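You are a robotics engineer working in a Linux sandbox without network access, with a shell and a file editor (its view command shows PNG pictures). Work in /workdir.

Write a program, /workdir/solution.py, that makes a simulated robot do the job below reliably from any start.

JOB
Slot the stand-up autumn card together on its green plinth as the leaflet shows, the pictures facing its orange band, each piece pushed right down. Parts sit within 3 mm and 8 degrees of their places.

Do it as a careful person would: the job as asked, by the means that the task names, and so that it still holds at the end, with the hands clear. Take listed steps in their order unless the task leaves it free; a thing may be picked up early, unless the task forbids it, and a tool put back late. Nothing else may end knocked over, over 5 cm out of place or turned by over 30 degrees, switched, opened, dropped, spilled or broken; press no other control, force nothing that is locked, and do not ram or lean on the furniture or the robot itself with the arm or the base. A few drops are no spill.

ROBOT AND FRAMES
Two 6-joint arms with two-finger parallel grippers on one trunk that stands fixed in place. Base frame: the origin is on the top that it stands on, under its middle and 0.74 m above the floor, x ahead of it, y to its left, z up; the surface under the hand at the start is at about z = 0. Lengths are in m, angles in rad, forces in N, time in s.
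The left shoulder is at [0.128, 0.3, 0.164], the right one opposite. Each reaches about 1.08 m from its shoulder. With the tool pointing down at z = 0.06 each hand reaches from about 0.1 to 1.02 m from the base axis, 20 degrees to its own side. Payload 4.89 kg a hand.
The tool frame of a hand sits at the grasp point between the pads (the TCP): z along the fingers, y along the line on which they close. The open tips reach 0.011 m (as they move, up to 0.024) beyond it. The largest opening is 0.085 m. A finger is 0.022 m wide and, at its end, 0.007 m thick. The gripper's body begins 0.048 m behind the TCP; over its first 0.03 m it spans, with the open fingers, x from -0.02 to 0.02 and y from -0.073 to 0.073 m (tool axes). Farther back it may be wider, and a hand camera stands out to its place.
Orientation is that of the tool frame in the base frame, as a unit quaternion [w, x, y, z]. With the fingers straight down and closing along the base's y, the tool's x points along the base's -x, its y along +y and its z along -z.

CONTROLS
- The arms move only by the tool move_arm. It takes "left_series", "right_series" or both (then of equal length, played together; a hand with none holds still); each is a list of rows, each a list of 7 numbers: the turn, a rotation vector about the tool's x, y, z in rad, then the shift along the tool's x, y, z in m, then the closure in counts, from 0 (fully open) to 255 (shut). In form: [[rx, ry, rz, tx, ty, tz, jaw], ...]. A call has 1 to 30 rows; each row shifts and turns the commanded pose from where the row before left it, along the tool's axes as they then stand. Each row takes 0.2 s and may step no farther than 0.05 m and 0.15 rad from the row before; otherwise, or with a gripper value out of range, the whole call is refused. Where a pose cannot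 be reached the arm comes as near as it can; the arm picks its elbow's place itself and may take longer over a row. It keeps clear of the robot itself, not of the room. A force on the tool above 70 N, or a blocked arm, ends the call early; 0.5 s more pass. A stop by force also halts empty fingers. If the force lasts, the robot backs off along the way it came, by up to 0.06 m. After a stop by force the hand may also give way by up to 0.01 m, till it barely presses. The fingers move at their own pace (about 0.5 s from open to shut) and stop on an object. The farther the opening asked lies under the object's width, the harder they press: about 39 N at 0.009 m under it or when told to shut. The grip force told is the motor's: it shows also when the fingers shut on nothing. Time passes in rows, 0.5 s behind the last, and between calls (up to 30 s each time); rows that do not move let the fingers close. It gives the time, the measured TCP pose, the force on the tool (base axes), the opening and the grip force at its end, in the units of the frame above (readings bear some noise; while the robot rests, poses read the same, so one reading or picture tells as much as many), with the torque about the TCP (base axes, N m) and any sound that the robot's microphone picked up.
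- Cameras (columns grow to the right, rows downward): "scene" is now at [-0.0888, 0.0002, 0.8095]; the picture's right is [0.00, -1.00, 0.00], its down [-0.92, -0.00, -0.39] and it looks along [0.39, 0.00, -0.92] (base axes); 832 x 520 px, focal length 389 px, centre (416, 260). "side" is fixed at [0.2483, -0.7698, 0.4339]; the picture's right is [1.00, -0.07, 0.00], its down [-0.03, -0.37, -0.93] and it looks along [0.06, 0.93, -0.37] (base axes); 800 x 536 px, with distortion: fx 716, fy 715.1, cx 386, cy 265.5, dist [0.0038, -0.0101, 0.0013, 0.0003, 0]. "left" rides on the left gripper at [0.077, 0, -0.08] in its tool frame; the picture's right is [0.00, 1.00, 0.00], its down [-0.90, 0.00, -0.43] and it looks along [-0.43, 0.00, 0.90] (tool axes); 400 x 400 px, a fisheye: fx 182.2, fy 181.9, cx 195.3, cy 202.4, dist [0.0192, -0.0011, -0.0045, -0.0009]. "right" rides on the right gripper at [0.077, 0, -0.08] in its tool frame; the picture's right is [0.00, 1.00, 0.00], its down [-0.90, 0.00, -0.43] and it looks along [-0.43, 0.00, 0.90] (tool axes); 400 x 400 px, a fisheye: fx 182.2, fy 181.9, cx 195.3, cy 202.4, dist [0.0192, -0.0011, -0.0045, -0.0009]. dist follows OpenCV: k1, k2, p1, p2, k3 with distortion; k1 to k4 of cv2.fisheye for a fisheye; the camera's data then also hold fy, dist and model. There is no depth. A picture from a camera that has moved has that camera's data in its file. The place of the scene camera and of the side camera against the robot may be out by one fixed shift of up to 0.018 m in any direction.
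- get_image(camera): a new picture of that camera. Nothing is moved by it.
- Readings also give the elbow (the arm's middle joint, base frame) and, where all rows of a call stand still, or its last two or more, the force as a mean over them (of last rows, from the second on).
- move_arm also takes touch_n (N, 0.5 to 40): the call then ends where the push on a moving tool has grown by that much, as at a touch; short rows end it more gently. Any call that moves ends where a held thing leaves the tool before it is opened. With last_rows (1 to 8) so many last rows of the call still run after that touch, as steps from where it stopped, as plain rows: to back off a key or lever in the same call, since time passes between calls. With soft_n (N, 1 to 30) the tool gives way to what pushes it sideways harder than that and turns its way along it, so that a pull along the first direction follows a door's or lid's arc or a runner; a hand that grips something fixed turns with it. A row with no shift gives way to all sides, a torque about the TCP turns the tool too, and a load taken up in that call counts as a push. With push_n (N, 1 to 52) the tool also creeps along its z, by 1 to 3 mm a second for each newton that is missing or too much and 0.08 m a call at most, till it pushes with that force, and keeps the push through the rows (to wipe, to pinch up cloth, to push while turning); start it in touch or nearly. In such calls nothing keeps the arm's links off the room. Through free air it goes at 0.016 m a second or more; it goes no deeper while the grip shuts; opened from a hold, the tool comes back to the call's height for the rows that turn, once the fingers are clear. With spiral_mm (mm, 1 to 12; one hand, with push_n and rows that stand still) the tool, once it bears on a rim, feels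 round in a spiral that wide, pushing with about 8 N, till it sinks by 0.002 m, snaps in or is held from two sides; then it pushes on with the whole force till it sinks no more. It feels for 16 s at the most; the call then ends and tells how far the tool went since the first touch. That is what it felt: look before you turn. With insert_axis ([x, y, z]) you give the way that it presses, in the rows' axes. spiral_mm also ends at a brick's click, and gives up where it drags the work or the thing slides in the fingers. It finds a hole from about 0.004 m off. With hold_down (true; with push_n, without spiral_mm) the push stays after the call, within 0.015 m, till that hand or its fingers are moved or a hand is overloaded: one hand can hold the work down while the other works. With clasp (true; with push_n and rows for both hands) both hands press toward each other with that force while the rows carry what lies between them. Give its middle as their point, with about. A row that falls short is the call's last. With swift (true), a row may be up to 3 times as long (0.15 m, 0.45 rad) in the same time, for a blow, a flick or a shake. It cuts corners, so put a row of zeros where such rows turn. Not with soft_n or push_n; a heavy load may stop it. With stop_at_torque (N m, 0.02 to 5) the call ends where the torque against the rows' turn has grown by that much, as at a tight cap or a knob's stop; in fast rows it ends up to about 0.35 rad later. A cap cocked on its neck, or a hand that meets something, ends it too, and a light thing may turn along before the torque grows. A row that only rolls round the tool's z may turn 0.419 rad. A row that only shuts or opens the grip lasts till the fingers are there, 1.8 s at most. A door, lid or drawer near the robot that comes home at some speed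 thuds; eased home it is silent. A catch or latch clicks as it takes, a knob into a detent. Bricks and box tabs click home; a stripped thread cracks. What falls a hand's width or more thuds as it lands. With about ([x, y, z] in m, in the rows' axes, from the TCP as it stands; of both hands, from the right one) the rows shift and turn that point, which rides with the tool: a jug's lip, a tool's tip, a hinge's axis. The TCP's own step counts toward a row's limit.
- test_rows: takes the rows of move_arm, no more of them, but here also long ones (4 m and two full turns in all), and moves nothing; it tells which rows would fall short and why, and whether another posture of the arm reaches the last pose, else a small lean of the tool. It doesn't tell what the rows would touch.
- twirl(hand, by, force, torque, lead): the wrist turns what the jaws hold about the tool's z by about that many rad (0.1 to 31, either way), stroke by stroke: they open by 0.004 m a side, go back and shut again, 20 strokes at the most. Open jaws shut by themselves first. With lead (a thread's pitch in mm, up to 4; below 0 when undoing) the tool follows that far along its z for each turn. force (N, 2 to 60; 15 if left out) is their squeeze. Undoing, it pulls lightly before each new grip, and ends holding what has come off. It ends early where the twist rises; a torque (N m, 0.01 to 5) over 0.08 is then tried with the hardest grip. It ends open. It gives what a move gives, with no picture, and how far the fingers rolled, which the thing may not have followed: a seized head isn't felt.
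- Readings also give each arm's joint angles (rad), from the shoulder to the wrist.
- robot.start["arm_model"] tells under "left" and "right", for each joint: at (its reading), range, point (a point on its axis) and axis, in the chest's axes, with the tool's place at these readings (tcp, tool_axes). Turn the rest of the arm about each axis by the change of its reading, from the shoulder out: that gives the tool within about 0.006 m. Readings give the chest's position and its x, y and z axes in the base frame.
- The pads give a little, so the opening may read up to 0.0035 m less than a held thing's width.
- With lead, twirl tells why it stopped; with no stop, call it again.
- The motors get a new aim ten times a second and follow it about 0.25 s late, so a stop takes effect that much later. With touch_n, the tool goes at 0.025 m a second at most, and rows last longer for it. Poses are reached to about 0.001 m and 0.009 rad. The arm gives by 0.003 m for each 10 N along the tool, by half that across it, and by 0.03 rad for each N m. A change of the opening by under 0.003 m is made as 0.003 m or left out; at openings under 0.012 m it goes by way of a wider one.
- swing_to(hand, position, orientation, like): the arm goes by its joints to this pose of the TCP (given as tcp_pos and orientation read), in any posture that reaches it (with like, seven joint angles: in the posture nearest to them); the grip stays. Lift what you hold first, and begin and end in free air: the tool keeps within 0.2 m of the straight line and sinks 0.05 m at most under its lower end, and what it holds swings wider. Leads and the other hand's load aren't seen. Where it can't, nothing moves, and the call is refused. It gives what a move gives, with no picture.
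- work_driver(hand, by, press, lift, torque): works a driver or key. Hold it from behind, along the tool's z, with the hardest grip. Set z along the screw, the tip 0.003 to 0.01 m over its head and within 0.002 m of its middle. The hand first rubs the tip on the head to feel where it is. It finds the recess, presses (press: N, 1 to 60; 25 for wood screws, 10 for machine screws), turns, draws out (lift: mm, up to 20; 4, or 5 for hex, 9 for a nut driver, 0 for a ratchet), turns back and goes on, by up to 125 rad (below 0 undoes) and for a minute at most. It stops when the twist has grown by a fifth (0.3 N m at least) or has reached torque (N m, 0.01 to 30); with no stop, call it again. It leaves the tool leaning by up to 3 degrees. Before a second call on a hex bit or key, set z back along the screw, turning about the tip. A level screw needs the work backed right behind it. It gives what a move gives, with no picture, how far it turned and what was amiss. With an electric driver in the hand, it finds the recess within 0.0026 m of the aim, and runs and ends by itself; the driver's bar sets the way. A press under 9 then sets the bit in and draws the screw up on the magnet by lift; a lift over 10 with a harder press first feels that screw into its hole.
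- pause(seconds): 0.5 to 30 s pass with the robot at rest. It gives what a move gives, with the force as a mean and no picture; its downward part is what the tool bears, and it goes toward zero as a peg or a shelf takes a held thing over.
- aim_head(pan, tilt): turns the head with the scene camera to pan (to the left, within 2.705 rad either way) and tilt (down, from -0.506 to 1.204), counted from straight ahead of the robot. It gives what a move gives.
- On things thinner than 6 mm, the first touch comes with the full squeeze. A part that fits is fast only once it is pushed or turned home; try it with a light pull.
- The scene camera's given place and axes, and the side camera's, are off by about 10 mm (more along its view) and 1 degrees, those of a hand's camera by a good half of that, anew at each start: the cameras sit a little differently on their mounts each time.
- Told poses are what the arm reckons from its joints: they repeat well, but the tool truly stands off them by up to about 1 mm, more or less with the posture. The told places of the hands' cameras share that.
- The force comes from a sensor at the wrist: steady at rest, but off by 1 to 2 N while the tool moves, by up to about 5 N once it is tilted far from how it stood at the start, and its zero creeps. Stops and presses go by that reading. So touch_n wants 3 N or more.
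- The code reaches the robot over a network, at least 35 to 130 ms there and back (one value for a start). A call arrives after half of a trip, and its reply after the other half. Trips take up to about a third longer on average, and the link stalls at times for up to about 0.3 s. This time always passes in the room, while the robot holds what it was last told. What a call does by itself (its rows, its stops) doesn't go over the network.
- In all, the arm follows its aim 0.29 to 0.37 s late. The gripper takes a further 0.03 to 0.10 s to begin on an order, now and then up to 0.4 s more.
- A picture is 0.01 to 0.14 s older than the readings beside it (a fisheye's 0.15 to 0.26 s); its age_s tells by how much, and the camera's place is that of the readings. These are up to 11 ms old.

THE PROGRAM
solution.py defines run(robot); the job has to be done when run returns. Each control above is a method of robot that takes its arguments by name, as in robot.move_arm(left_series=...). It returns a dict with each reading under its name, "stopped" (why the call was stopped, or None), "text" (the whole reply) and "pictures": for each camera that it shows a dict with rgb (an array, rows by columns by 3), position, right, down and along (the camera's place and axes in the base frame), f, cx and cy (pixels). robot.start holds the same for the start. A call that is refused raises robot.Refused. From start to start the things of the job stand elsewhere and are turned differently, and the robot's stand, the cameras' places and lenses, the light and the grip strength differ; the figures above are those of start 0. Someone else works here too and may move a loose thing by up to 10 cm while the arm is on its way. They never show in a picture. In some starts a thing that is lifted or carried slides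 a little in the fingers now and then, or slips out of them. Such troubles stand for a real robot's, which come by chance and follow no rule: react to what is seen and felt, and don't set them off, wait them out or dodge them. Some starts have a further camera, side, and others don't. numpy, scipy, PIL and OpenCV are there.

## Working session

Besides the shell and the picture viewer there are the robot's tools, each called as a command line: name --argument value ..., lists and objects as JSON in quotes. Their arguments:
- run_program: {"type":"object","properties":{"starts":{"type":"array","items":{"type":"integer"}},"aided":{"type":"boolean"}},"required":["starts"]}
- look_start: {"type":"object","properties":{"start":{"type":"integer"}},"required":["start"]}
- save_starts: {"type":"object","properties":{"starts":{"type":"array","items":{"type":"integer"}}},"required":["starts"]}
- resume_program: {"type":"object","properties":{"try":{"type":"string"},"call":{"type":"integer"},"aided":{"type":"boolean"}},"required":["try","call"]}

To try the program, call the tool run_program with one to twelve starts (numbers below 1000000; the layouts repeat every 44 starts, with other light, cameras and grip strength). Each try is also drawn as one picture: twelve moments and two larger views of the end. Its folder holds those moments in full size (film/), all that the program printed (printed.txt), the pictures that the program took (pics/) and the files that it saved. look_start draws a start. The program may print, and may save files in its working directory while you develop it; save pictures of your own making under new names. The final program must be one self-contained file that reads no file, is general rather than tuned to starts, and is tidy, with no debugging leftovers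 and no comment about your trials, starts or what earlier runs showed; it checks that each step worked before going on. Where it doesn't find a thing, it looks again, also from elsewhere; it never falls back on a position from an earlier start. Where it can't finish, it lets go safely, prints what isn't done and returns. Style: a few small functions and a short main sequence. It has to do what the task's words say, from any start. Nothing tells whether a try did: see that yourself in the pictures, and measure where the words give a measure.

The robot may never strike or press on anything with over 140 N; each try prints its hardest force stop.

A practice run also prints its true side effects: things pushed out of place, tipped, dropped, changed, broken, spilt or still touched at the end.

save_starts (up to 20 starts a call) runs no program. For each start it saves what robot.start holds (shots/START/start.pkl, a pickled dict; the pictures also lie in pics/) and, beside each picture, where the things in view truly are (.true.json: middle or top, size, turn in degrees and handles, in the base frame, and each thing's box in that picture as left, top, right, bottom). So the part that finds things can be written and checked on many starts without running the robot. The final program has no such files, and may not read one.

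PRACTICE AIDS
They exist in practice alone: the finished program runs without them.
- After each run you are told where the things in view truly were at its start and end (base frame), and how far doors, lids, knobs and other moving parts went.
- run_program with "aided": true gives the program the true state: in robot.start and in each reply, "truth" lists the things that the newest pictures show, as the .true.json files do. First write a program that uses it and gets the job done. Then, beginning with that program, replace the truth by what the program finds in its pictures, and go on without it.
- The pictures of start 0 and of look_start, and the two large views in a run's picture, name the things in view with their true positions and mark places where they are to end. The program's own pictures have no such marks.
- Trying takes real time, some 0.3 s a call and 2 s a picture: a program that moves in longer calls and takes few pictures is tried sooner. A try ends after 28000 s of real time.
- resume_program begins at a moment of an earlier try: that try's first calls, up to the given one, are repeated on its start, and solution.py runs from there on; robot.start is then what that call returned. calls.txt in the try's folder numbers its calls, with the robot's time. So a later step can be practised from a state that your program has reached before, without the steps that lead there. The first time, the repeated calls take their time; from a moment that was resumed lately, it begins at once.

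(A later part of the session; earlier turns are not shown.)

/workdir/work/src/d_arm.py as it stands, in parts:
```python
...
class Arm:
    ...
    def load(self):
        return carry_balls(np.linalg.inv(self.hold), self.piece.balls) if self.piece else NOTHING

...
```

```bash
cd /workdir/runs; ls; cat ../work/lib.py; for n in acorn pumpkin toadstool birch maple beech backdrop tree banner; do echo "== $n"; grep -h "check $n" 026_*/notes.txt | awk '{$1="";$2="";$3=""; print}' | tr '\n' ' '; echo; done; echo; for n in acorn pumpkin toadstool birch maple beech backdrop tree banner; do echo -n "shows $n: "; grep -h "shows $n" 02[0-9]_*/notes.txt | awk '{print $4}' | sort -n | tr '\n' ' '; echo; done
```

```text
004_start6
005_start0
006_start6
007_start6
008_start13
008_start24
009_start6
010_start3
011_start0
011_start1
011_start10
011_start2
011_start26
011_start27
011_start4
011_start8
012_start32
012_start37
013_start15
013_start3
014_start3
015_start0
015_start10
015_start11
015_start13
015_start16
015_start21
015_start24
015_start3
015_start4
015_start5
015_start7
015_start8
016_start12
016_start14
016_start17
016_start18
016_start19
016_start20
016_start22
016_start23
016_start25
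016_start9
017_start14
017_start17
017_start22
017_start9
018_start9
019_start9
020_start9
021_start9
022_start9
023_start17
024_start17
025_start17
025_start9
026_start1
026_start18
026_start26
026_start28
026_start29
026_start30
026_start31
026_start33
026_start34
026_start35
026_start36
026_start8
import glob
def source(upto='z'):
    return ''.join(open(f).read() for f in sorted(glob.glob('/workdir/work/src/*.py')) if f.split('/')[-1][0]<=upto)
== acorn
   [14.4 8.3 1.8]    [14.9 7.6 2.9]    [14.9 8.5 3.4]    [13.8 7.3 1.7]    [14.9 11. 3.7]    [13.2 8. 2.5]    [15.4 10.6 2.7]    [13.7 9.2 2.7]    [12.8 9.8 3.3]    [11.3 7.4 2.6]    [15.2 8. 2.4]    [14.9 9.1 3.2]    [14.9 8. 2.4]    [15.9 10.5 3.9]    [14.7 8. 2.8]    [15.8 9.8 3.5]    [12.6 8.2 1.8]    [12.1 10.4 4. ]    [15.4 8.2 2.6]    [17.3 8.9 2.9]    [16.2 9.6 3.8]    [16.9 9.4 0.9]    [15.8 8. 1.7]    [17.3 9.7 1.9]    [12.9 8.4 1.7]    [12.4 8.1 2.7]    [9.3 7.7 1.7]    [10. 5.9 1.4]    [19.3 9.7 2.1]    [16.9 8.8 3.4]    [18.8 9.5 2.4]    [16.7 9.5 3. ]    [14.2 9.2 3.7]    [13.2 8.8 4.3]    [14. 9.7 1.7]    [13.4 9.1 3.9]    [12.7 8.5 2.8]    [12.5 9.7 4.8]    [12. 4.9 -1.1]    [12.8 6.2 1.6]    [12.2 8.7 2.4]    [13.8 6.4 1.9]    [12.3 8.4 2. ]    [11.4 6.5 1.8]    [12.2 9.7 3.2] 
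== pumpkin
   [25.9 12.1 3.7]    [25.7 14.2 1.9]    [23.1 15.9 2.4]    [23.9 16. 2.3]    [20.2 12.2 3.3]    [20. 15.7 4.6]    [25.6 11.5 3.7]    [25.4 12.2 3.5]    [25.5 12. 5.3]    [20.7 13.6 4.3]    [18.3 9.9 2.1]    [26.9 12.8 2.1]    [20.7 12.6 4.7]    [21.9 13.4 3. ]    [19.9 11.3 4.6]    [27.9 14.6 3.5]    [28.2 12.6 4.4]    [22.2 11.6 4.2] 
== toadstool
   [22.1 9.5 2.5]    [20.7 9.7 2.9]    [21.9 11.9 2.3]    [22.1 14.4 3.8]    [16.5 9.6 3.8]    [17.6 12. 4.1]    [25.6 10.7 1.4]    [25.5 10.3 2.5]    [25.1 10. 2. ]    [19.4 10.2 3.2]    [16.5 6.4 0.4]    [18.2 9.5 2.3]    [21.7 11.4 3.6]    [18.4 11.4 3.9]    [24.7 11.3 2.5]    [24.3 10.5 2.2]    [17.2 9. 1. ] 
== birch
   [35. 14.6 0.9]    [36.9 15.6 -1.7]    [34.6 23.5 7. ]    [37.4 23.3 4.2]    [31.6 21.5 3.6]    [34.6 26.2 8.1]    [45.5 15.7 2.1]    [44.2 17.2 3.6]    [45.2 14.5 3.7]    [39.4 19.9 11.2]    [34.4 16.2 -1.4]    [36. 23. 3.]    [39.1 22.4 9.5]    [39.9 27.8 12.7]    [43.8 17.5 8. ]    [49.4 17.2 7.9]    [39. 24.5 11.9] 
== maple
   [53.3 24.5 7.8]    [53.1 24.7 8.1]    [44.6 27.9 10.1]    [46.3 26.8 10.3]    [43.6 28.2 11.5]    [38.8 24.2 9.9]    [49.1 21.3 4.6]    [48.5 19.2 4.8]    [50. 18.9 4.5]    [42.1 19. 2.1]    [45.7 28.2 12.5]    [44.3 27.6 8.7]    [41. 22.3 10.4]    [47.2 33.7 15.2]    [55.9 25. 11.8]    [54.4 26.9 13.1]    [45.7 31.7 16.7] 
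== beech
   [35.1 24.4 10.8]    [32.9 23.2 10.4]    [32.1 24.2 9.8]    [25.2 20.3 12. ]    [31.6 18.6 6.9]    [29.9 16.7 2.7]    [32. 26.6 12.4]    [36.2 20.8 10.1]    [31.9 24.9 15.2]    [40.7 22.2 12.6]    [38.5 20.8 11.8]    [35.8 27.6 15.6] 
== backdrop
   [64. 35.6 17. ]    [63.4 35.8 17.2]    [27.1 35. 21.4]    [27.7 39.4 25.1]    [32.1 32.7 26.3]    [40. 33. 23.]    [31.2 47.8 23.3]    [20.2 32.4 22.2]    [37.5 41.7 21.8]    [127.9 78.9 65.8]    [98. 52. 40.4]    [22. 47.2 26.1] 
== tree
   [57.1 57.4 47.9]    [43. 45.1 36.4]    [58.4 55.7 48.2]    [42.6 44.7 36.5]    [41.5 43.4 41.1]    [34.9 36. 29.3]    [41.9 46.3 39.6]    [39.5 40.8 31.9]    [32.9 33.8 32.7]    [37.2 41.8 34. ]    [37.1 36.7 31.3]    [24.6 28.5 27.7]    [39. 42.8 40.9]    [35.9 39.6 33.9]    [28.6 32.9 32.6]    [40.1 45.4 31.1]    [38.1 41.2 37.7]    [41.2 43.8 35.8]    [37.6 41.6 36.8]    [34.2 35.6 35. ]    [38. 36.2 30.5] 
== banner
   [111.6 70.6 37. ]    [119.3 72.6 41.2]    [129.6 47.3 34.7]    [104.3 36.1 30.2]    [99. 72.9 34. ]    [116.1 49.2 36.1]    [116.6 60.5 36.4]    [92.4 60.2 26.5] 

shows acorn: 6.91 7.08 7.84 10.05 10.36 11.93 12.16 12.82 13.01 14.20 14.78 16.13 16.26 16.55 16.93 17.13 17.22 18.62 19.06 19.10 19.58 20.07 20.89 20.89 21.79 22.69 23.45 24.57 
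shows pumpkin: -1.28 7.79 11.50 13.45 13.76 15.93 17.45 22.22 25.83 26.11 26.19 27.63 
shows toadstool: 22.28 24.67 28.26 30.16 30.58 30.93 31.16 32.36 32.62 32.65 
shows birch: 25.26 33.77 36.22 36.50 36.88 43.02 43.35 44.88 47.12 
shows maple: 30.07 33.57 35.85 36.78 37.87 38.77 50.27 52.27 52.54 
shows beech: 25.40 26.39 27.84 31.51 33.83 35.75 36.08 39.21 39.74 41.41 
shows backdrop: 61.83 67.54 70.26 72.02 72.68 75.03 75.71 81.83 
shows tree: 2.54 4.63 21.99 25.63 28.21 28.67 28.90 29.33 30.44 30.49 31.58 32.30 32.95 33.44 33.75 34.20 35.06 40.48 41.86 57.94 
shows banner: 30.14 35.12 40.24 51.62 53.42 53.86 55.00 57.55 57.55 61.14 
```

```bash
cd /workdir/runs; grep -v -E "see |lower|HELD|check|shows|calibrated" 026_start18/notes.txt | cut -c1-200 | head -120
```

```text
 169.1 SLIDE 5.00 [40.  0.  0.]
 214.4 MOVED plinth (0.334, 0.469, 159.0) -> (0.368, 0.469, 160.0)
 248.8 PLAN acorn left 5.00 -0.15
 269.8 STOP 146 stopped in row 6 (left hand): the held thing left the tool; the commanded pose is now the measured one
 269.8 TROUBLE 146 the left arm did not arrive: stopped in row 6 (left hand): the held thing left the tool; the commanded pose is now the measured one
 386.4 FOUND acorn 32.21 45 [181.5 232.2  17.8] [ 4.1 89.8]
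 386.4   place table [181.5 232.2  17.5]
 386.4 PLAN acorn left -58.12 0.60
 386.4 PINCH acorn 2.52 left
 404.7   pinch depth [-0.3  0.  -0.1]
 412.8   pinch 25.12 19.00 0.3 [-0.2  0.   1.1]
 412.8 TROUBLE 214 the acorn is not in the left hand
 532.1 FOUND acorn 31.39 45 [178.3 232.9  18.3] [ 1.5 91. ]
 532.1   place table [178.3 232.9  17.4]
 532.1 PLAN acorn left -63.13 -0.60
 532.1 PINCH acorn 2.84 left
 551.9   pinch depth [-0.4  0.3  0.4]
 555.2 STOP 282 stopped in row 4 (left hand): the held thing left the tool; the commanded pose is now the measured one
 555.2   pinch 25.12 18.70 0.1 [-0.3  0.2 -0.4]
 555.2 TROUBLE 282 the acorn is not in the left hand
 573.6 OFF acorn d=[-1.2  9.   0. ] yaw-0 tilt0 z[0.005, 0.053]
 573.6 OFF toadstool d=[-1.7  8.5  0. ] yaw-0 tilt0 z[0.005, 0.057]
 573.6 OFF birch d=[-1.3  8.5  0. ] yaw-0 tilt0 z[0.005, 0.087]
 573.6 OFF beech d=[-2.  9.  0.] yaw-0 tilt0 z[0.005, 0.089]
 600.2 MOVED small holder (0.238, 0.22, -89.0) -> (0.245, 0.222, -89.0)
 621.1 OFF tree d=[0.1 3.5 0. ] yaw+0 tilt2 z[0.005, 0.121]
 675.0 FOUND acorn 24.68 45 [180.9 234.6  17.5] [ 4.  90.8]
 675.0   place table [180.9 234.6  17.8]
 675.0 PLAN acorn left -59.65 0.60
 675.0 PINCH acorn 2.35 left
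 693.8   pinch depth [ 0.5  0.7 -0.2]
 697.3   pinch 25.12 20.40 3.9 [-0.5  0.3  3.7]
 698.5 STOP 351 stopped in row 3 (left hand): the held thing left the tool; the commanded pose is now the measured one
 698.5 TROUBLE 351 the left arm did not arrive: stopped in row 3 (left hand): the held thing left the tool; the commanded pose is now the measured one
 762.2 OFF tree d=[-0.3  3.7  0. ] yaw+0 tilt2 z[0.005, 0.121]
 815.7 FOUND acorn 29.43 45 [186.6 235.5  17.1] [ 2.8 89.7]
 815.7   place table [186.6 235.5  17.1]
 815.7 PLAN acorn left -59.95 0.45
 815.7 PINCH acorn 2.73 left
 835.0   pinch depth [0.3 1.5 0.2]
 838.7   pinch 25.12 16.70 3.9 [ 0.7 -0.5  3.7]
 838.7 TROUBLE 418 the acorn is not in the left hand
 959.2 FOUND acorn 29.15 45 [187.2 236.   16.8] [ 2.4 89.3]
 959.2   place table [187.2 236.   16.9]
 959.2 PLAN acorn left -60.66 0.15
 959.2 PINCH acorn 2.90 left
 977.5   pinch depth [-1.2  1.2  0.4]
 981.0   pinch 25.12 19.00 0.1 [1.  0.1 4. ]
 981.0 TROUBLE 487 the acorn is not in the left hand
1100.8 FOUND acorn 7.22 45 [307.3 285.2  24.5] [59.2 56.5]
1169.8 FOUND acorn 9.24 45 [303.4 133.8   9.2] [46.5 89. ]
1235.2 FOUND acorn 7.83 45 [295.4 262.9  46. ] [ 57.1 129.3]
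1303.7 FOUND acorn 15.07 45 [228.1 -93.6  12.7] [120.   92.2]
1380.7 FOUND acorn 9.68 45 [199.9 131.7  11.6] [60.  87.6]
1380.7 TROUBLE 693 the acorn was not found
1500.9 TROUBLE 750 the job has taken too long
1509.8 END 758 0
```

```bash
cd /workdir/work; cat dd.py t33.py; cat montage.py; ls ../runs/026_start18 ../runs/026_start18/film; python - <<'E'
import pickle
L=pickle.load(open('/workdir/runs/026_start18/log.pkl','rb'))
last=None
for l in L:
    for t in l['truth'] or []:
        if 'acorn' in t['name'] and t['centre'][2]<0.024 :
            k=str({k:v for k,v in t.items() if k!='box'})
            if k!=last: print(l['n'],k); last=k
E
```

```text
# the practice drops, offline
import sys,pickle,glob,time; sys.path.insert(0,'/workdir/work')
from lib import source; exec(source())
from montage import montage
from PIL import Image
note=lambda *a:None
np.set_printoptions(precision=2,suppress=True,linewidth=170)
class R0: start={}
def state(l):
    b=Bench(R0)
    for bd,(p,s) in zip(b.boards,l['boards']): bd.pose,bd.searched=p,s
    for p,(k,pl) in zip(b.pieces,l['pieces']): p.board,p.place=(None if k is None else (b.boards+[b.table])[k]),pl
    return b
def view_of(l,b=None):
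    a=Arm(R0,l['side']); a.reading=l['reading']; a.opening=l['opening']; a.mount=l['mount']
    if b and l['piece'] is not None: a.piece,a.hold=b.pieces[l['piece']],l['hold']
    return View(a,l['picture'])
def drops(pat='016*'):
    for f in sorted(glob.glob(f'/workdir/runs/{pat}/drops.pkl')):
        L=pickle.load(open(f.replace('drops','log'),'rb'))
        for i,d in enumerate(pickle.load(open(f,'rb'))):
            d['id']='%s.%d'%(f.split('/')[3][9:],i); d['L']=L
            yield d
def crop(v,c,half=60,size=180,overlay=None):
    u=v.pixels(np.array(c,float)); x0,y0=int(u[0])-half,int(u[1])-half; k=size/(2*half)
    im=np.array(Image.fromarray(v.lens['rgb']).crop((x0,y0,x0+2*half,y0+2*half)).resize((size,size),Image.BICUBIC))
    for pts in overlay or []:
        for q in (v.pixels(pts)-[x0,y0]+0.5)*k-0.5: cv2.circle(im,(int(round(q[0])),int(round(q[1]))),0 if size<250 else 1,(255,0,255),-1)
    return Image.fromarray(im)
if __name__=='__main__':
    ims=[];lab=[]
    for d in drops():
        ims.append(crop(view_of(d['L'][d['first']+1]),d['truth']['centre'])); lab.append(d['id'])
    montage(ims,'/tmp/m.png',7,None,lab)
from dd import *
def show(run,ns,c,half=45,piece=None):
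    L=pickle.load(open(f'../runs/{run}/log.pkl','rb')); ims=[];lab=[]
    for l in L:
        if ns[0]<=l['n']<=ns[1]:
            v=view_of(l); ov=None
            if piece is not None:
                b=state(l); p=b.pieces[piece]; ov=[apply(p.pose,p.rim[:,:3])] if p.board else None
            ims.append(crop(v,c,half,200,ov)); lab.append('%d %s'%(l['n'],np.round(v.pose[:3,3]*100).astype(int)))
    return ims,lab
if __name__=='__main__':
    I=[];B=[]
    for a in (('026_start26',(172,174),(0.146,0.264,0.03),60,2),('026_start26',(205,240),(0.146,0.264,0.03))):
        i,b=show(*a); I+=i[:5]; B+=b[:5]
    i,b=show('026_start29',(290,335),(0.345,-0.187,0.026),60); I+=i[-9:][:6]; B+=b[-9:][:6]
    montage(I,'/tmp/m.png',6,None,B)
import sys
from PIL import Image, ImageDraw
def montage(files,out,cols=3,w=None,labels=None):
    ims=[Image.open(f).convert('RGB') if isinstance(f,str) else f for f in files]
    if w: ims=[i.resize((w,int(i.height*w/i.width)),Image.LANCZOS) for i in ims]
    W=max(i.width for i in ims);H=max(i.height for i in ims)
    rows=(len(ims)+cols-1)//cols
    M=Image.new('RGB',(W*cols,H*rows))
    d=ImageDraw.Draw(M)
    for k,i in enumerate(ims):
        M.paste(i,((k%cols)*W,(k//cols)*H))
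        if labels: d.text(((k%cols)*W+4,(k//cols)*H+4),str(labels[k]),fill=(255,255,0),stroke_width=1,stroke_fill=(0,0,0))
    M.save(out)
if __name__=='__main__':
    montage(sys.argv[4:],sys.argv[1],int(sys.argv[2]),int(sys.argv[3]) or None,[f.split('/')[-1] for f in sys.argv[4:]])
../runs/026_start18:
calls.txt
film
film.png
log.pkl
notes.txt
pics
printed.txt
solution.py

../runs/026_start18/film:
00_0s.png
01_54s.png
02_91s.png
03_149s.png
04_214s.png
05_350s.png
06_513s.png
07_780s.png
08_923s.png
09_1151s.png
10_1355s.png
11_1510s.png
15 {'name': 'blue small acorn mask', 'centre': [0.386, 0.002, 0.016], 'size': [0.012, 0.019, 0.017], 'yaw': -80.0, 'tilt': 0, 'foot_top_z': [0.007, 0.024]}
19 {'name': 'blue large acorn mask', 'centre': [0.388, 0.062, 0.016], 'size': [0.023, 0.022, 0.017], 'yaw': -105.0, 'tilt': 0, 'foot_top_z': [0.007, 0.024]}
61 {'name': 'blue small acorn mask', 'centre': [0.386, 0.002, 0.016], 'size': [0.012, 0.019, 0.017], 'yaw': -80.0, 'tilt': 0, 'foot_top_z': [0.007, 0.024]}
65 {'name': 'blue large acorn mask', 'centre': [0.388, 0.062, 0.016], 'size': [0.023, 0.022, 0.017], 'yaw': -105.0, 'tilt': 0, 'foot_top_z': [0.007, 0.024]}
65 {'name': 'blue small acorn mask', 'centre': [0.386, 0.002, 0.016], 'size': [0.012, 0.019, 0.017], 'yaw': -80.0, 'tilt': 0, 'foot_top_z': [0.007, 0.024]}
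87 {'name': 'blue large acorn mask', 'centre': [0.388, 0.062, 0.016], 'size': [0.023, 0.022, 0.017], 'yaw': -105.0, 'tilt': 0, 'foot_top_z': [0.007, 0.024]}
87 {'name': 'blue small acorn mask', 'centre': [0.386, 0.002, 0.016], 'size': [0.012, 0.019, 0.017], 'yaw': -80.0, 'tilt': 0, 'foot_top_z': [0.007, 0.024]}
91 {'name': 'blue large acorn mask', 'centre': [0.388, 0.062, 0.016], 'size': [0.023, 0.022, 0.017], 'yaw': -105.0, 'tilt': 0, 'foot_top_z': [0.007, 0.024]}
99 {'name': 'blue small acorn mask', 'centre': [0.386, 0.002, 0.016], 'size': [0.012, 0.019, 0.017], 'yaw': -80.0, 'tilt': 0, 'foot_top_z': [0.007, 0.024]}
103 {'name': 'blue large acorn mask', 'centre': [0.388, 0.062, 0.016], 'size': [0.023, 0.022, 0.017], 'yaw': -105.0, 'tilt': 0, 'foot_top_z': [0.007, 0.024]}
122 {'name': 'blue small acorn mask', 'centre': [0.386, 0.002, 0.016], 'size': [0.012, 0.019, 0.017], 'yaw': -80.0, 'tilt': 0, 'foot_top_z': [0.007, 0.024]}
126 {'name': 'blue large acorn mask', 'centre': [0.388, 0.062, 0.016], 'size': [0.023, 0.022, 0.017], 'yaw': -105.0, 'tilt': 0, 'foot_top_z': [0.007, 0.024]}
157 {'name': 'acorn cut-out', 'centre': [0.187, 0.209, 0.017], 'size': [0.028, 0.003, 0.048], 'yaw': 14.0, 'tilt': 90, 'foot_top_z': [0.015, 0.018]}
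157 {'name': 'blue small acorn mask', 'centre': [0.386, 0.002, 0.016], 'size': [0.012, 0.019, 0.017], 'yaw': -80.0, 'tilt': 0, 'foot_top_z': [0.007, 0.024]}
161 {'name': 'acorn cut-out', 'centre': [0.187, 0.209, 0.017], 'size': [0.028, 0.003, 0.048], 'yaw': 14.0, 'tilt': 90, 'foot_top_z': [0.015, 0.018]}
161 {'name': 'blue large acorn mask', 'centre': [0.388, 0.062, 0.016], 'size': [0.023, 0.022, 0.017], 'yaw': -105.0, 'tilt': 0, 'foot_top_z': [0.007, 0.024]}
167 {'name': 'acorn cut-out', 'centre': [0.187, 0.209, 0.017], 'size': [0.028, 0.003, 0.048], 'yaw': 14.0, 'tilt': 90, 'foot_top_z': [0.015, 0.018]}
167 {'name': 'blue large acorn mask', 'centre': [0.388, 0.062, 0.016], 'size': [0.023, 0.022, 0.017], 'yaw': -105.0, 'tilt': 0, 'foot_top_z': [0.007, 0.024]}
171 {'name': 'acorn cut-out', 'centre': [0.187, 0.209, 0.017], 'size': [0.028, 0.003, 0.048], 'yaw': 14.0, 'tilt': 90, 'foot_top_z': [0.015, 0.018]}
175 {'name': 'blue large acorn mask', 'centre': [0.388, 0.062, 0.016], 'size': [0.023, 0.022, 0.017], 'yaw': -105.0, 'tilt': 0, 'foot_top_z': [0.007, 0.024]}
175 {'name': 'blue small acorn mask', 'centre': [0.386, 0.002, 0.016], 'size': [0.012, 0.019, 0.017], 'yaw': -80.0, 'tilt': 0, 'foot_top_z': [0.007, 0.024]}
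179 {'name': 'acorn cut-out', 'centre': [0.187, 0.209, 0.017], 'size': [0.028, 0.003, 0.048], 'yaw': 14.0, 'tilt': 90, 'foot_top_z': [0.015, 0.018]}
179 {'name': 'blue large acorn mask', 'centre': [0.388, 0.062, 0.016], 'size': [0.023, 0.022, 0.017], 'yaw': -105.0, 'tilt': 0, 'foot_top_z': [0.007, 0.024]}
183 {'name': 'acorn cut-out', 'centre': [0.187, 0.209, 0.017], 'size': [0.028, 0.003, 0.048], 'yaw': 14.0, 'tilt': 90, 'foot_top_z': [0.015, 0.018]}
183 {'name': 'blue large acorn mask', 'centre': [0.388, 0.062, 0.016], 'size': [0.023, 0.022, 0.017], 'yaw': -105.0, 'tilt': 0, 'foot_top_z': [0.007, 0.024]}
187 {'name': 'acorn cut-out', 'centre': [0.187, 0.209, 0.017], 'size': [0.028, 0.003, 0.048], 'yaw': 14.0, 'tilt': 90, 'foot_top_z': [0.015, 0.018]}
187 {'name': 'blue large acorn mask', 'centre': [0.388, 0.062, 0.016], 'size': [0.023, 0.022, 0.017], 'yaw': -105.0, 'tilt': 0, 'foot_top_z': [0.007, 0.024]}
191 {'name': 'acorn cut-out', 'centre': [0.187, 0.209, 0.017], 'size': [0.028, 0.003, 0.048], 'yaw': 14.0, 'tilt': 90, 'foot_top_z': [0.015, 0.018]}
191 {'name': 'blue large acorn mask', 'centre': [0.388, 0.062, 0.016], 'size': [0.023, 0.022, 0.017], 'yaw': -105.0, 'tilt': 0, 'foot_top_z': [0.007, 0.024]}
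195 {'name': 'acorn cut-out', 'centre': [0.187, 0.209, 0.017], 'size': [0.028, 0.003, 0.048], 'yaw': 14.0, 'tilt': 90, 'foot_top_z': [0.015, 0.018]}
195 {'name': 'blue large acorn mask', 'centre': [0.388, 0.062, 0.016], 'size': [0.023, 0.022, 0.017], 'yaw': -105.0, 'tilt': 0, 'foot_top_z': [0.007, 0.024]}
200 {'name': 'acorn cut-out', 'centre': [0.187, 0.209, 0.017], 'size': [0.028, 0.003, 0.048], 'yaw': 14.0, 'tilt': 90, 'foot_top_z': [0.015, 0.018]}
200 {'name': 'blue large acorn mask', 'centre': [0.388, 0.062, 0.016], 'size': [0.023, 0.022, 0.017], 'yaw': -105.0, 'tilt': 0, 'foot_top_z': [0.007, 0.024]}
205 {'name': 'acorn cut-out', 'centre': [0.187, 0.209, 0.017], 'size': [0.028, 0.003, 0.048], 'yaw': 14.0, 'tilt': 90, 'foot_top_z': [0.015, 0.018]}
205 {'name': 'blue large acorn mask', 'centre': [0.388, 0.062, 0.016], 'size': [0.023, 0.022, 0.017], 'yaw': -105.0, 'tilt': 0, 'foot_top_z': [0.007, 0.024]}
209 {'name': 'acorn cut-out', 'centre': [0.187, 0.209, 0.017], 'size': [0.028, 0.003, 0.048], 'yaw': 14.0, 'tilt': 90, 'foot_top_z': [0.015, 0.018]}
209 {'name': 'blue large acorn mask', 'centre': [0.388, 0.062, 0.016], 'size': [0.023, 0.022, 0.017], 'yaw': -105.0, 'tilt': 0, 'foot_top_z': [0.007, 0.024]}
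209 {'name': 'blue small acorn mask', 'centre': [0.386, 0.002, 0.016], 'size': [0.012, 0.019, 0.017], 'yaw': -80.0, 'tilt': 0, 'foot_top_z': [0.007, 0.024]}
225 {'name': 'acorn cut-out', 'centre': [0.183, 0.21, 0.017], 'size': [0.028, 0.003, 0.048], 'yaw': 12.0, 'tilt': 90, 'foot_top_z': [0.015, 0.018]}
225 {'name': 'blue small acorn mask', 'centre': [0.386, 0.002, 0.016], 'size': [0.012, 0.019, 0.017], 'yaw': -80.0, 'tilt': 0, 'foot_top_z': [0.007, 0.024]}
229 {'name': 'acorn cut-out', 'centre': [0.183, 0.21, 0.017], 'size': [0.028, 0.003, 0.048], 'yaw': 12.0, 'tilt': 90, 'foot_top_z': [0.015, 0.018]}
229 {'name': 'blue small acorn mask', 'centre': [0.386, 0.002, 0.016], 'size': [0.012, 0.019, 0.017], 'yaw': -80.0, 'tilt': 0, 'foot_top_z': [0.007, 0.024]}
229 {'name': 'blue large acorn mask', 'centre': [0.388, 0.062, 0.016], 'size': [0.023, 0.022, 0.017], 'yaw': -105.0, 'tilt': 0, 'foot_top_z': [0.007, 0.024]}
235 {'name': 'acorn cut-out', 'centre': [0.183, 0.21, 0.017], 'size': [0.028, 0.003, 0.048], 'yaw': 12.0, 'tilt': 90, 'foot_top_z': [0.015, 0.018]}
235 {'name': 'blue large acorn mask', 'centre': [0.388, 0.062, 0.016], 'size': [0.023, 0.022, 0.017], 'yaw': -105.0, 'tilt': 0, 'foot_top_z': [0.007, 0.024]}
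239 {'name': 'acorn cut-out', 'centre': [0.183, 0.21, 0.017], 'size': [0.028, 0.003, 0.048], 'yaw': 12.0, 'tilt': 90, 'foot_top_z': [0.015, 0.018]}
243 {'name': 'blue large acorn mask', 'centre': [0.388, 0.062, 0.016], 'size': [0.023, 0.022, 0.017], 'yaw': -105.0, 'tilt': 0, 'foot_top_z': [0.007, 0.024]}
243 {'name': 'blue small acorn mask', 'centre': [0.386, 0.002, 0.016], 'size': [0.012, 0.019, 0.017], 'yaw': -80.0, 'tilt': 0, 'foot_top_z': [0.007, 0.024]}
247 {'name': 'acorn cut-out', 'centre': [0.183, 0.21, 0.017], 'size': [0.028, 0.003, 0.048], 'yaw': 12.0, 'tilt': 90, 'foot_top_z': [0.015, 0.018]}
247 {'name': 'blue large acorn mask', 'centre': [0.388, 0.062, 0.016], 'size': [0.023, 0.022, 0.017], 'yaw': -105.0, 'tilt': 0, 'foot_top_z': [0.007, 0.024]}
251 {'name': 'acorn cut-out', 'centre': [0.183, 0.21, 0.017], 'size': [0.028, 0.003, 0.048], 'yaw': 12.0, 'tilt': 90, 'foot_top_z': [0.015, 0.018]}
251 {'name': 'blue large acorn mask', 'centre': [0.388, 0.062, 0.016], 'size': [0.023, 0.022, 0.017], 'yaw': -105.0, 'tilt': 0, 'foot_top_z': [0.007, 0.024]}
255 {'name': 'acorn cut-out', 'centre': [0.183, 0.21, 0.017], 'size': [0.028, 0.003, 0.048], 'yaw': 12.0, 'tilt': 90, 'foot_top_z': [0.015, 0.018]}
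255 {'name': 'blue large acorn mask', 'centre': [0.388, 0.062, 0.016], 'size': [0.023, 0.022, 0.017], 'yaw': -105.0, 'tilt': 0, 'foot_top_z': [0.007, 0.024]}
259 {'name': 'acorn cut-out', 'centre': [0.183, 0.21, 0.017], 'size': [0.028, 0.003, 0.048], 'yaw': 12.0, 'tilt': 90, 'foot_top_z': [0.015, 0.018]}
259 {'name': 'blue large acorn mask', 'centre': [0.388, 0.062, 0.016], 'size': [0.023, 0.022, 0.017], 'yaw': -105.0, 'tilt': 0, 'foot_top_z': [0.007, 0.024]}
263 {'name': 'acorn cut-out', 'centre': [0.183, 0.21, 0.017], 'size': [0.028, 0.003, 0.048], 'yaw': 12.0, 'tilt': 90, 'foot_top_z': [0.015, 0.018]}
263 {'name': 'blue large acorn mask', 'centre': [0.388, 0.062, 0.016], 'size': [0.023, 0.022, 0.017], 'yaw': -105.0, 'tilt': 0, 'foot_top_z': [0.007, 0.024]}
268 {'name': 'acorn cut-out', 'centre': [0.183, 0.21, 0.017], 'size': [0.028, 0.003, 0.048], 'yaw': 12.0, 'tilt': 90, 'foot_top_z': [0.015, 0.018]}
268 {'name': 'blue large acorn mask', 'centre': [0.388, 0.062, 0.016], 'size': [0.023, 0.022, 0.017], 'yaw': -105.0, 'tilt': 0, 'foot_top_z': [0.007, 0.024]}
273 {'name': 'acorn cut-out', 'centre': [0.183, 0.21, 0.017], 'size': [0.028, 0.003, 0.048], 'yaw': 12.0, 'tilt': 90, 'foot_top_z': [0.015, 0.018]}
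273 {'name': 'blue large acorn mask', 'centre': [0.388, 0.062, 0.016], 'size': [0.023, 0.022, 0.017], 'yaw': -105.0, 'tilt': 0, 'foot_top_z': [0.007, 0.024]}
277 {'name': 'acorn cut-out', 'centre': [0.183, 0.21, 0.017], 'size': [0.028, 0.003, 0.048], 'yaw': 12.0, 'tilt': 90, 'foot_top_z': [0.015, 0.018]}
277 {'name': 'blue large acorn mask', 'centre': [0.388, 0.062, 0.016], 'size': [0.023, 0.022, 0.017], 'yaw': -105.0, 'tilt': 0, 'foot_top_z': [0.007, 0.024]}
277 {'name': 'blue small acorn mask', 'centre': [0.386, 0.002, 0.016], 'size': [0.012, 0.019, 0.017], 'yaw': -80.0, 'tilt': 0, 'foot_top_z': [0.007, 0.024]}
293 {'name': 'acorn cut-out', 'centre': [0.185, 0.211, 0.017], 'size': [0.028, 0.003, 0.048], 'yaw': 11.0, 'tilt': 90, 'foot_top_z': [0.015, 0.018]}
293 {'name': 'blue small acorn mask', 'centre': [0.386, 0.002, 0.016], 'size': [0.012, 0.019, 0.017], 'yaw': -80.0, 'tilt': 0, 'foot_top_z': [0.007, 0.024]}
297 {'name': 'acorn cut-out', 'centre': [0.185, 0.211, 0.017], 'size': [0.028, 0.003, 0.048], 'yaw': 11.0, 'tilt': 90, 'foot_top_z': [0.015, 0.018]}
297 {'name': 'blue small acorn mask', 'centre': [0.386, 0.002, 0.016], 'size': [0.012, 0.019, 0.017], 'yaw': -80.0, 'tilt': 0, 'foot_top_z': [0.007, 0.024]}
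297 {'name': 'blue large acorn mask', 'centre': [0.388, 0.062, 0.016], 'size': [0.023, 0.022, 0.017], 'yaw': -105.0, 'tilt': 0, 'foot_top_z': [0.007, 0.024]}
303 {'name': 'acorn cut-out', 'centre': [0.185, 0.211, 0.017], 'size': [0.028, 0.003, 0.048], 'yaw': 11.0, 'tilt': 90, 'foot_top_z': [0.015, 0.018]}
303 {'name': 'blue large acorn mask', 'centre': [0.388, 0.062, 0.016], 'size': [0.023, 0.022, 0.017], 'yaw': -105.0, 'tilt': 0, 'foot_top_z': [0.007, 0.024]}
307 {'name': 'acorn cut-out', 'centre': [0.185, 0.211, 0.017], 'size': [0.028, 0.003, 0.048], 'yaw': 11.0, 'tilt': 90, 'foot_top_z': [0.015, 0.018]}
311 {'name': 'blue large acorn mask', 'centre': [0.388, 0.062, 0.016], 'size': [0.023, 0.022, 0.017], 'yaw': -105.0, 'tilt': 0, 'foot_top_z': [0.007, 0.024]}
311 {'name': 'blue small acorn mask', 'centre': [0.386, 0.002, 0.016], 'size': [0.012, 0.019, 0.017], 'yaw': -80.0, 'tilt': 0, 'foot_top_z': [0.007, 0.024]}
< truncated lines 164-188 >
...17], 'size': [0.028, 0.003, 0.048], 'yaw': 1.0, 'tilt': 90, 'foot_top_z': [0.015, 0.018]}
380 {'name': 'blue large acorn mask', 'centre': [0.388, 0.062, 0.016], 'size': [0.023, 0.022, 0.017], 'yaw': -105.0, 'tilt': 0, 'foot_top_z': [0.007, 0.024]}
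380 {'name': 'blue small acorn mask', 'centre': [0.386, 0.002, 0.016], 'size': [0.012, 0.019, 0.017], 'yaw': -80.0, 'tilt': 0, 'foot_top_z': [0.007, 0.024]}
384 {'name': 'acorn cut-out', 'centre': [0.187, 0.212, 0.017], 'size': [0.028, 0.003, 0.048], 'yaw': 1.0, 'tilt': 90, 'foot_top_z': [0.015, 0.018]}
384 {'name': 'blue large acorn mask', 'centre': [0.388, 0.062, 0.016], 'size': [0.023, 0.022, 0.017], 'yaw': -105.0, 'tilt': 0, 'foot_top_z': [0.007, 0.024]}
388 {'name': 'acorn cut-out', 'centre': [0.187, 0.212, 0.017], 'size': [0.028, 0.003, 0.048], 'yaw': 1.0, 'tilt': 90, 'foot_top_z': [0.015, 0.018]}
388 {'name': 'blue large acorn mask', 'centre': [0.388, 0.062, 0.016], 'size': [0.023, 0.022, 0.017], 'yaw': -105.0, 'tilt': 0, 'foot_top_z': [0.007, 0.024]}
391 {'name': 'acorn cut-out', 'centre': [0.187, 0.212, 0.017], 'size': [0.028, 0.003, 0.048], 'yaw': 1.0, 'tilt': 90, 'foot_top_z': [0.015, 0.018]}
391 {'name': 'blue large acorn mask', 'centre': [0.388, 0.062, 0.016], 'size': [0.023, 0.022, 0.017], 'yaw': -105.0, 'tilt': 0, 'foot_top_z': [0.007, 0.024]}
395 {'name': 'acorn cut-out', 'centre': [0.187, 0.212, 0.017], 'size': [0.028, 0.003, 0.048], 'yaw': 1.0, 'tilt': 90, 'foot_top_z': [0.015, 0.018]}
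395 {'name': 'blue large acorn mask', 'centre': [0.388, 0.062, 0.016], 'size': [0.023, 0.022, 0.017], 'yaw': -105.0, 'tilt': 0, 'foot_top_z': [0.007, 0.024]}
399 {'name': 'acorn cut-out', 'centre': [0.187, 0.212, 0.017], 'size': [0.028, 0.003, 0.048], 'yaw': 1.0, 'tilt': 90, 'foot_top_z': [0.015, 0.018]}
399 {'name': 'blue large acorn mask', 'centre': [0.388, 0.062, 0.016], 'size': [0.023, 0.022, 0.017], 'yaw': -105.0, 'tilt': 0, 'foot_top_z': [0.007, 0.024]}
404 {'name': 'acorn cut-out', 'centre': [0.187, 0.212, 0.017], 'size': [0.028, 0.003, 0.048], 'yaw': 1.0, 'tilt': 90, 'foot_top_z': [0.015, 0.018]}
404 {'name': 'blue large acorn mask', 'centre': [0.388, 0.062, 0.016], 'size': [0.023, 0.022, 0.017], 'yaw': -105.0, 'tilt': 0, 'foot_top_z': [0.007, 0.024]}
409 {'name': 'acorn cut-out', 'centre': [0.187, 0.212, 0.017], 'size': [0.028, 0.003, 0.048], 'yaw': 1.0, 'tilt': 90, 'foot_top_z': [0.015, 0.018]}
409 {'name': 'blue large acorn mask', 'centre': [0.388, 0.062, 0.016], 'size': [0.023, 0.022, 0.017], 'yaw': -105.0, 'tilt': 0, 'foot_top_z': [0.007, 0.024]}
413 {'name': 'acorn cut-out', 'centre': [0.187, 0.212, 0.017], 'size': [0.028, 0.003, 0.048], 'yaw': 1.0, 'tilt': 90, 'foot_top_z': [0.015, 0.018]}
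413 {'name': 'blue large acorn mask', 'centre': [0.388, 0.062, 0.016], 'size': [0.023, 0.022, 0.017], 'yaw': -105.0, 'tilt': 0, 'foot_top_z': [0.007, 0.024]}
429 {'name': 'acorn cut-out', 'centre': [0.186, 0.212, 0.017], 'size': [0.028, 0.003, 0.048], 'yaw': -3.0, 'tilt': 90, 'foot_top_z': [0.015, 0.018]}
429 {'name': 'blue small acorn mask', 'centre': [0.386, 0.002, 0.016], 'size': [0.012, 0.019, 0.017], 'yaw': -80.0, 'tilt': 0, 'foot_top_z': [0.007, 0.024]}
433 {'name': 'acorn cut-out', 'centre': [0.186, 0.212, 0.017], 'size': [0.028, 0.003, 0.048], 'yaw': -3.0, 'tilt': 90, 'foot_top_z': [0.015, 0.018]}
433 {'name': 'blue small acorn mask', 'centre': [0.386, 0.002, 0.016], 'size': [0.012, 0.019, 0.017], 'yaw': -80.0, 'tilt': 0, 'foot_top_z': [0.007, 0.024]}
433 {'name': 'blue large acorn mask', 'centre': [0.388, 0.062, 0.016], 'size': [0.023, 0.022, 0.017], 'yaw': -105.0, 'tilt': 0, 'foot_top_z': [0.007, 0.024]}
439 {'name': 'acorn cut-out', 'centre': [0.186, 0.212, 0.017], 'size': [0.028, 0.003, 0.048], 'yaw': -3.0, 'tilt': 90, 'foot_top_z': [0.015, 0.018]}
439 {'name': 'blue large acorn mask', 'centre': [0.388, 0.062, 0.016], 'size': [0.023, 0.022, 0.017], 'yaw': -105.0, 'tilt': 0, 'foot_top_z': [0.007, 0.024]}
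443 {'name': 'acorn cut-out', 'centre': [0.186, 0.212, 0.017], 'size': [0.028, 0.003, 0.048], 'yaw': -3.0, 'tilt': 90, 'foot_top_z': [0.015, 0.018]}
447 {'name': 'blue large acorn mask', 'centre': [0.388, 0.062, 0.016], 'size': [0.023, 0.022, 0.017], 'yaw': -105.0, 'tilt': 0, 'foot_top_z': [0.007, 0.024]}
447 {'name': 'blue small acorn mask', 'centre': [0.386, 0.002, 0.016], 'size': [0.012, 0.019, 0.017], 'yaw': -80.0, 'tilt': 0, 'foot_top_z': [0.007, 0.024]}
451 {'name': 'acorn cut-out', 'centre': [0.186, 0.212, 0.017], 'size': [0.028, 0.003, 0.048], 'yaw': -3.0, 'tilt': 90, 'foot_top_z': [0.015, 0.018]}
451 {'name': 'blue large acorn mask', 'centre': [0.388, 0.062, 0.016], 'size': [0.023, 0.022, 0.017], 'yaw': -105.0, 'tilt': 0, 'foot_top_z': [0.007, 0.024]}
455 {'name': 'acorn cut-out', 'centre': [0.186, 0.212, 0.017], 'size': [0.028, 0.003, 0.048], 'yaw': -3.0, 'tilt': 90, 'foot_top_z': [0.015, 0.018]}
455 {'name': 'blue large acorn mask', 'centre': [0.388, 0.062, 0.016], 'size': [0.023, 0.022, 0.017], 'yaw': -105.0, 'tilt': 0, 'foot_top_z': [0.007, 0.024]}
459 {'name': 'acorn cut-out', 'centre': [0.186, 0.212, 0.017], 'size': [0.028, 0.003, 0.048], 'yaw': -3.0, 'tilt': 90, 'foot_top_z': [0.015, 0.018]}
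459 {'name': 'blue large acorn mask', 'centre': [0.388, 0.062, 0.016], 'size': [0.023, 0.022, 0.017], 'yaw': -105.0, 'tilt': 0, 'foot_top_z': [0.007, 0.024]}
463 {'name': 'acorn cut-out', 'centre': [0.186, 0.212, 0.017], 'size': [0.028, 0.003, 0.048], 'yaw': -3.0, 'tilt': 90, 'foot_top_z': [0.015, 0.018]}
463 {'name': 'blue large acorn mask', 'centre': [0.388, 0.062, 0.016], 'size': [0.023, 0.022, 0.017], 'yaw': -105.0, 'tilt': 0, 'foot_top_z': [0.007, 0.024]}
468 {'name': 'acorn cut-out', 'centre': [0.186, 0.212, 0.017], 'size': [0.028, 0.003, 0.048], 'yaw': -3.0, 'tilt': 90, 'foot_top_z': [0.015, 0.018]}
468 {'name': 'blue large acorn mask', 'centre': [0.388, 0.062, 0.016], 'size': [0.023, 0.022, 0.017], 'yaw': -105.0, 'tilt': 0, 'foot_top_z': [0.007, 0.024]}
473 {'name': 'acorn cut-out', 'centre': [0.186, 0.212, 0.017], 'size': [0.028, 0.003, 0.048], 'yaw': -3.0, 'tilt': 90, 'foot_top_z': [0.015, 0.018]}
473 {'name': 'blue large acorn mask', 'centre': [0.388, 0.062, 0.016], 'size': [0.023, 0.022, 0.017], 'yaw': -105.0, 'tilt': 0, 'foot_top_z': [0.007, 0.024]}
478 {'name': 'acorn cut-out', 'centre': [0.186, 0.212, 0.017], 'size': [0.028, 0.003, 0.048], 'yaw': -3.0, 'tilt': 90, 'foot_top_z': [0.015, 0.018]}
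478 {'name': 'blue large acorn mask', 'centre': [0.388, 0.062, 0.016], 'size': [0.023, 0.022, 0.017], 'yaw': -105.0, 'tilt': 0, 'foot_top_z': [0.007, 0.024]}
482 {'name': 'acorn cut-out', 'centre': [0.186, 0.212, 0.017], 'size': [0.028, 0.003, 0.048], 'yaw': -3.0, 'tilt': 90, 'foot_top_z': [0.015, 0.018]}
482 {'name': 'blue large acorn mask', 'centre': [0.388, 0.062, 0.016], 'size': [0.023, 0.022, 0.017], 'yaw': -105.0, 'tilt': 0, 'foot_top_z': [0.007, 0.024]}
482 {'name': 'blue small acorn mask', 'centre': [0.386, 0.002, 0.016], 'size': [0.012, 0.019, 0.017], 'yaw': -80.0, 'tilt': 0, 'foot_top_z': [0.007, 0.024]}
502 {'name': 'blue large acorn mask', 'centre': [0.388, 0.062, 0.016], 'size': [0.023, 0.022, 0.017], 'yaw': -105.0, 'tilt': 0, 'foot_top_z': [0.007, 0.024]}
516 {'name': 'blue small acorn mask', 'centre': [0.386, 0.002, 0.016], 'size': [0.012, 0.019, 0.017], 'yaw': -80.0, 'tilt': 0, 'foot_top_z': [0.007, 0.024]}
520 {'name': 'blue large acorn mask', 'centre': [0.388, 0.062, 0.016], 'size': [0.023, 0.022, 0.017], 'yaw': -105.0, 'tilt': 0, 'foot_top_z': [0.007, 0.024]}
548 {'name': 'blue small acorn mask', 'centre': [0.386, 0.002, 0.016], 'size': [0.012, 0.019, 0.017], 'yaw': -80.0, 'tilt': 0, 'foot_top_z': [0.007, 0.024]}
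552 {'name': 'blue large acorn mask', 'centre': [0.388, 0.062, 0.016], 'size': [0.023, 0.022, 0.017], 'yaw': -105.0, 'tilt': 0, 'foot_top_z': [0.007, 0.024]}
584 {'name': 'blue small acorn mask', 'centre': [0.386, 0.002, 0.016], 'size': [0.012, 0.019, 0.017], 'yaw': -80.0, 'tilt': 0, 'foot_top_z': [0.007, 0.024]}
588 {'name': 'blue large acorn mask', 'centre': [0.388, 0.062, 0.016], 'size': [0.023, 0.022, 0.017], 'yaw': -105.0, 'tilt': 0, 'foot_top_z': [0.007, 0.024]}
622 {'name': 'blue small acorn mask', 'centre': [0.386, 0.002, 0.016], 'size': [0.012, 0.019, 0.017], 'yaw': -80.0, 'tilt': 0, 'foot_top_z': [0.007, 0.024]}
626 {'name': 'blue large acorn mask', 'centre': [0.388, 0.062, 0.016], 'size': [0.023, 0.022, 0.017], 'yaw': -105.0, 'tilt': 0, 'foot_top_z': [0.007, 0.024]}
634 {'name': 'blue small acorn mask', 'centre': [0.386, 0.002, 0.016], 'size': [0.012, 0.019, 0.017], 'yaw': -80.0, 'tilt': 0, 'foot_top_z': [0.007, 0.024]}
638 {'name': 'blue large acorn mask', 'centre': [0.388, 0.062, 0.016], 'size': [0.023, 0.022, 0.017], 'yaw': -105.0, 'tilt': 0, 'foot_top_z': [0.007, 0.024]}
644 {'name': 'blue small acorn mask', 'centre': [0.386, 0.002, 0.016], 'size': [0.012, 0.019, 0.017], 'yaw': -80.0, 'tilt': 0, 'foot_top_z': [0.007, 0.024]}
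648 {'name': 'blue large acorn mask', 'centre': [0.388, 0.062, 0.016], 'size': [0.023, 0.022, 0.017], 'yaw': -105.0, 'tilt': 0, 'foot_top_z': [0.007, 0.024]}
652 {'name': 'blue small acorn mask', 'centre': [0.386, 0.002, 0.016], 'size': [0.012, 0.019, 0.017], 'yaw': -80.0, 'tilt': 0, 'foot_top_z': [0.007, 0.024]}
652 {'name': 'blue large acorn mask', 'centre': [0.388, 0.062, 0.016], 'size': [0.023, 0.022, 0.017], 'yaw': -105.0, 'tilt': 0, 'foot_top_z': [0.007, 0.024]}
656 {'name': 'blue small acorn mask', 'centre': [0.386, 0.002, 0.016], 'size': [0.012, 0.019, 0.017], 'yaw': -80.0, 'tilt': 0, 'foot_top_z': [0.007, 0.024]}
656 {'name': 'blue large acorn mask', 'centre': [0.388, 0.062, 0.016], 'size': [0.023, 0.022, 0.017], 'yaw': -105.0, 'tilt': 0, 'foot_top_z': [0.007, 0.024]}
662 {'name': 'blue small acorn mask', 'centre': [0.386, 0.002, 0.016], 'size': [0.012, 0.019, 0.017], 'yaw': -80.0, 'tilt': 0, 'foot_top_z': [0.007, 0.024]}
666 {'name': 'blue large acorn mask', 'centre': [0.388, 0.062, 0.016], 'size': [0.023, 0.022, 0.017], 'yaw': -105.0, 'tilt': 0, 'foot_top_z': [0.007, 0.024]}
678 {'name': 'blue small acorn mask', 'centre': [0.386, 0.002, 0.016], 'size': [0.012, 0.019, 0.017], 'yaw': -80.0, 'tilt': 0, 'foot_top_z': [0.007, 0.024]}
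683 {'name': 'acorn cut-out', 'centre': [0.326, 0.213, 0.017], 'size': [0.028, 0.003, 0.048], 'yaw': 71.0, 'tilt': 90, 'foot_top_z': [0.015, 0.018]}
683 {'name': 'blue large acorn mask', 'centre': [0.388, 0.062, 0.016], 'size': [0.023, 0.022, 0.017], 'yaw': -105.0, 'tilt': 0, 'foot_top_z': [0.007, 0.024]}
688 {'name': 'acorn cut-out', 'centre': [0.326, 0.213, 0.017], 'size': [0.028, 0.003, 0.048], 'yaw': 71.0, 'tilt': 90, 'foot_top_z': [0.015, 0.018]}
688 {'name': 'blue large acorn mask', 'centre': [0.388, 0.062, 0.016], 'size': [0.023, 0.022, 0.017], 'yaw': -105.0, 'tilt': 0, 'foot_top_z': [0.007, 0.024]}
688 {'name': 'blue small acorn mask', 'centre': [0.386, 0.002, 0.016], 'size': [0.012, 0.019, 0.017], 'yaw': -80.0, 'tilt': 0, 'foot_top_z': [0.007, 0.024]}
693 {'name': 'acorn cut-out', 'centre': [0.326, 0.213, 0.017], 'size': [0.028, 0.003, 0.048], 'yaw': 71.0, 'tilt': 90, 'foot_top_z': [0.015, 0.018]}
693 {'name': 'blue large acorn mask', 'centre': [0.388, 0.062, 0.016], 'size': [0.023, 0.022, 0.017], 'yaw': -105.0, 'tilt': 0, 'foot_top_z': [0.007, 0.024]}
693 {'name': 'blue small acorn mask', 'centre': [0.386, 0.002, 0.016], 'size': [0.012, 0.019, 0.017], 'yaw': -80.0, 'tilt': 0, 'foot_top_z': [0.007, 0.024]}
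704 {'name': 'acorn cut-out', 'centre': [0.326, 0.213, 0.017], 'size': [0.028, 0.003, 0.048], 'yaw': 71.0, 'tilt': 90, 'foot_top_z': [0.015, 0.018]}
704 {'name': 'blue small acorn mask', 'centre': [0.386, 0.002, 0.016], 'size': [0.012, 0.019, 0.017], 'yaw': -80.0, 'tilt': 0, 'foot_top_z': [0.007, 0.024]}
708 {'name': 'acorn cut-out', 'centre': [0.326, 0.213, 0.017], 'size': [0.028, 0.003, 0.048], 'yaw': 71.0, 'tilt': 90, 'foot_top_z': [0.015, 0.018]}
708 {'name': 'blue large acorn mask', 'centre': [0.388, 0.062, 0.016], 'size': [0.023, 0.022, 0.017], 'yaw': -105.0, 'tilt': 0, 'foot_top_z': [0.007, 0.024]}
714 {'name': 'acorn cut-out', 'centre': [0.326, 0.213, 0.017], 'size': [0.028, 0.003, 0.048], 'yaw': 71.0, 'tilt': 90, 'foot_top_z': [0.015, 0.018]}
714 {'name': 'blue large acorn mask', 'centre': [0.388, 0.062, 0.016], 'size': [0.023, 0.022, 0.017], 'yaw': -105.0, 'tilt': 0, 'foot_top_z': [0.007, 0.024]}
718 {'name': 'acorn cut-out', 'centre': [0.326, 0.213, 0.017], 'size': [0.028, 0.003, 0.048], 'yaw': 71.0, 'tilt': 90, 'foot_top_z': [0.015, 0.018]}
722 {'name': 'blue large acorn mask', 'centre': [0.388, 0.062, 0.016], 'size': [0.023, 0.022, 0.017], 'yaw': -105.0, 'tilt': 0, 'foot_top_z': [0.007, 0.024]}
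722 {'name': 'blue small acorn mask', 'centre': [0.386, 0.002, 0.016], 'size': [0.012, 0.019, 0.017], 'yaw': -80.0, 'tilt': 0, 'foot_top_z': [0.007, 0.024]}
726 {'name': 'acorn cut-out', 'centre': [0.326, 0.213, 0.017], 'size': [0.028, 0.003, 0.048], 'yaw': 71.0, 'tilt': 90, 'foot_top_z': [0.015, 0.018]}
726 {'name': 'blue large acorn mask', 'centre': [0.388, 0.062, 0.016], 'size': [0.023, 0.022, 0.017], 'yaw': -105.0, 'tilt': 0, 'foot_top_z': [0.007, 0.024]}
730 {'name': 'acorn cut-out', 'centre': [0.326, 0.213, 0.017], 'size': [0.028, 0.003, 0.048], 'yaw': 71.0, 'tilt': 90, 'foot_top_z': [0.015, 0.018]}
730 {'name': 'blue large acorn mask', 'centre': [0.388, 0.062, 0.016], 'size': [0.023, 0.022, 0.017], 'yaw': -105.0, 'tilt': 0, 'foot_top_z': [0.007, 0.024]}
734 {'name': 'acorn cut-out', 'centre': [0.326, 0.213, 0.017], 'size': [0.028, 0.003, 0.048], 'yaw': 71.0, 'tilt': 90, 'foot_top_z': [0.015, 0.018]}
734 {'name': 'blue large acorn mask', 'centre': [0.388, 0.062, 0.016], 'size': [0.023, 0.022, 0.017], 'yaw': -105.0, 'tilt': 0, 'foot_top_z': [0.007, 0.024]}
738 {'name': 'acorn cut-out', 'centre': [0.326, 0.213, 0.017], 'size': [0.028, 0.003, 0.048], 'yaw': 71.0, 'tilt': 90, 'foot_top_z': [0.015, 0.018]}
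738 {'name': 'blue large acorn mask', 'centre': [0.388, 0.062, 0.016], 'size': [0.023, 0.022, 0.017], 'yaw': -105.0, 'tilt': 0, 'foot_top_z': [0.007, 0.024]}
742 {'name': 'acorn cut-out', 'centre': [0.326, 0.213, 0.017], 'size': [0.028, 0.003, 0.048], 'yaw': 71.0, 'tilt': 90, 'foot_top_z': [0.015, 0.018]}
742 {'name': 'blue large acorn mask', 'centre': [0.388, 0.062, 0.016], 'size': [0.023, 0.022, 0.017], 'yaw': -105.0, 'tilt': 0, 'foot_top_z': [0.007, 0.024]}
746 {'name': 'acorn cut-out', 'centre': [0.326, 0.213, 0.017], 'size': [0.028, 0.003, 0.048], 'yaw': 71.0, 'tilt': 90, 'foot_top_z': [0.015, 0.018]}
746 {'name': 'blue large acorn mask', 'centre': [0.388, 0.062, 0.016], 'size': [0.023, 0.022, 0.017], 'yaw': -105.0, 'tilt': 0, 'foot_top_z': [0.007, 0.024]}
750 {'name': 'acorn cut-out', 'centre': [0.326, 0.213, 0.017], 'size': [0.028, 0.003, 0.048], 'yaw': 71.0, 'tilt': 90, 'foot_top_z': [0.015, 0.018]}
750 {'name': 'blue large acorn mask', 'centre': [0.388, 0.062, 0.016], 'size': [0.023, 0.022, 0.017], 'yaw': -105.0, 'tilt': 0, 'foot_top_z': [0.007, 0.024]}
```

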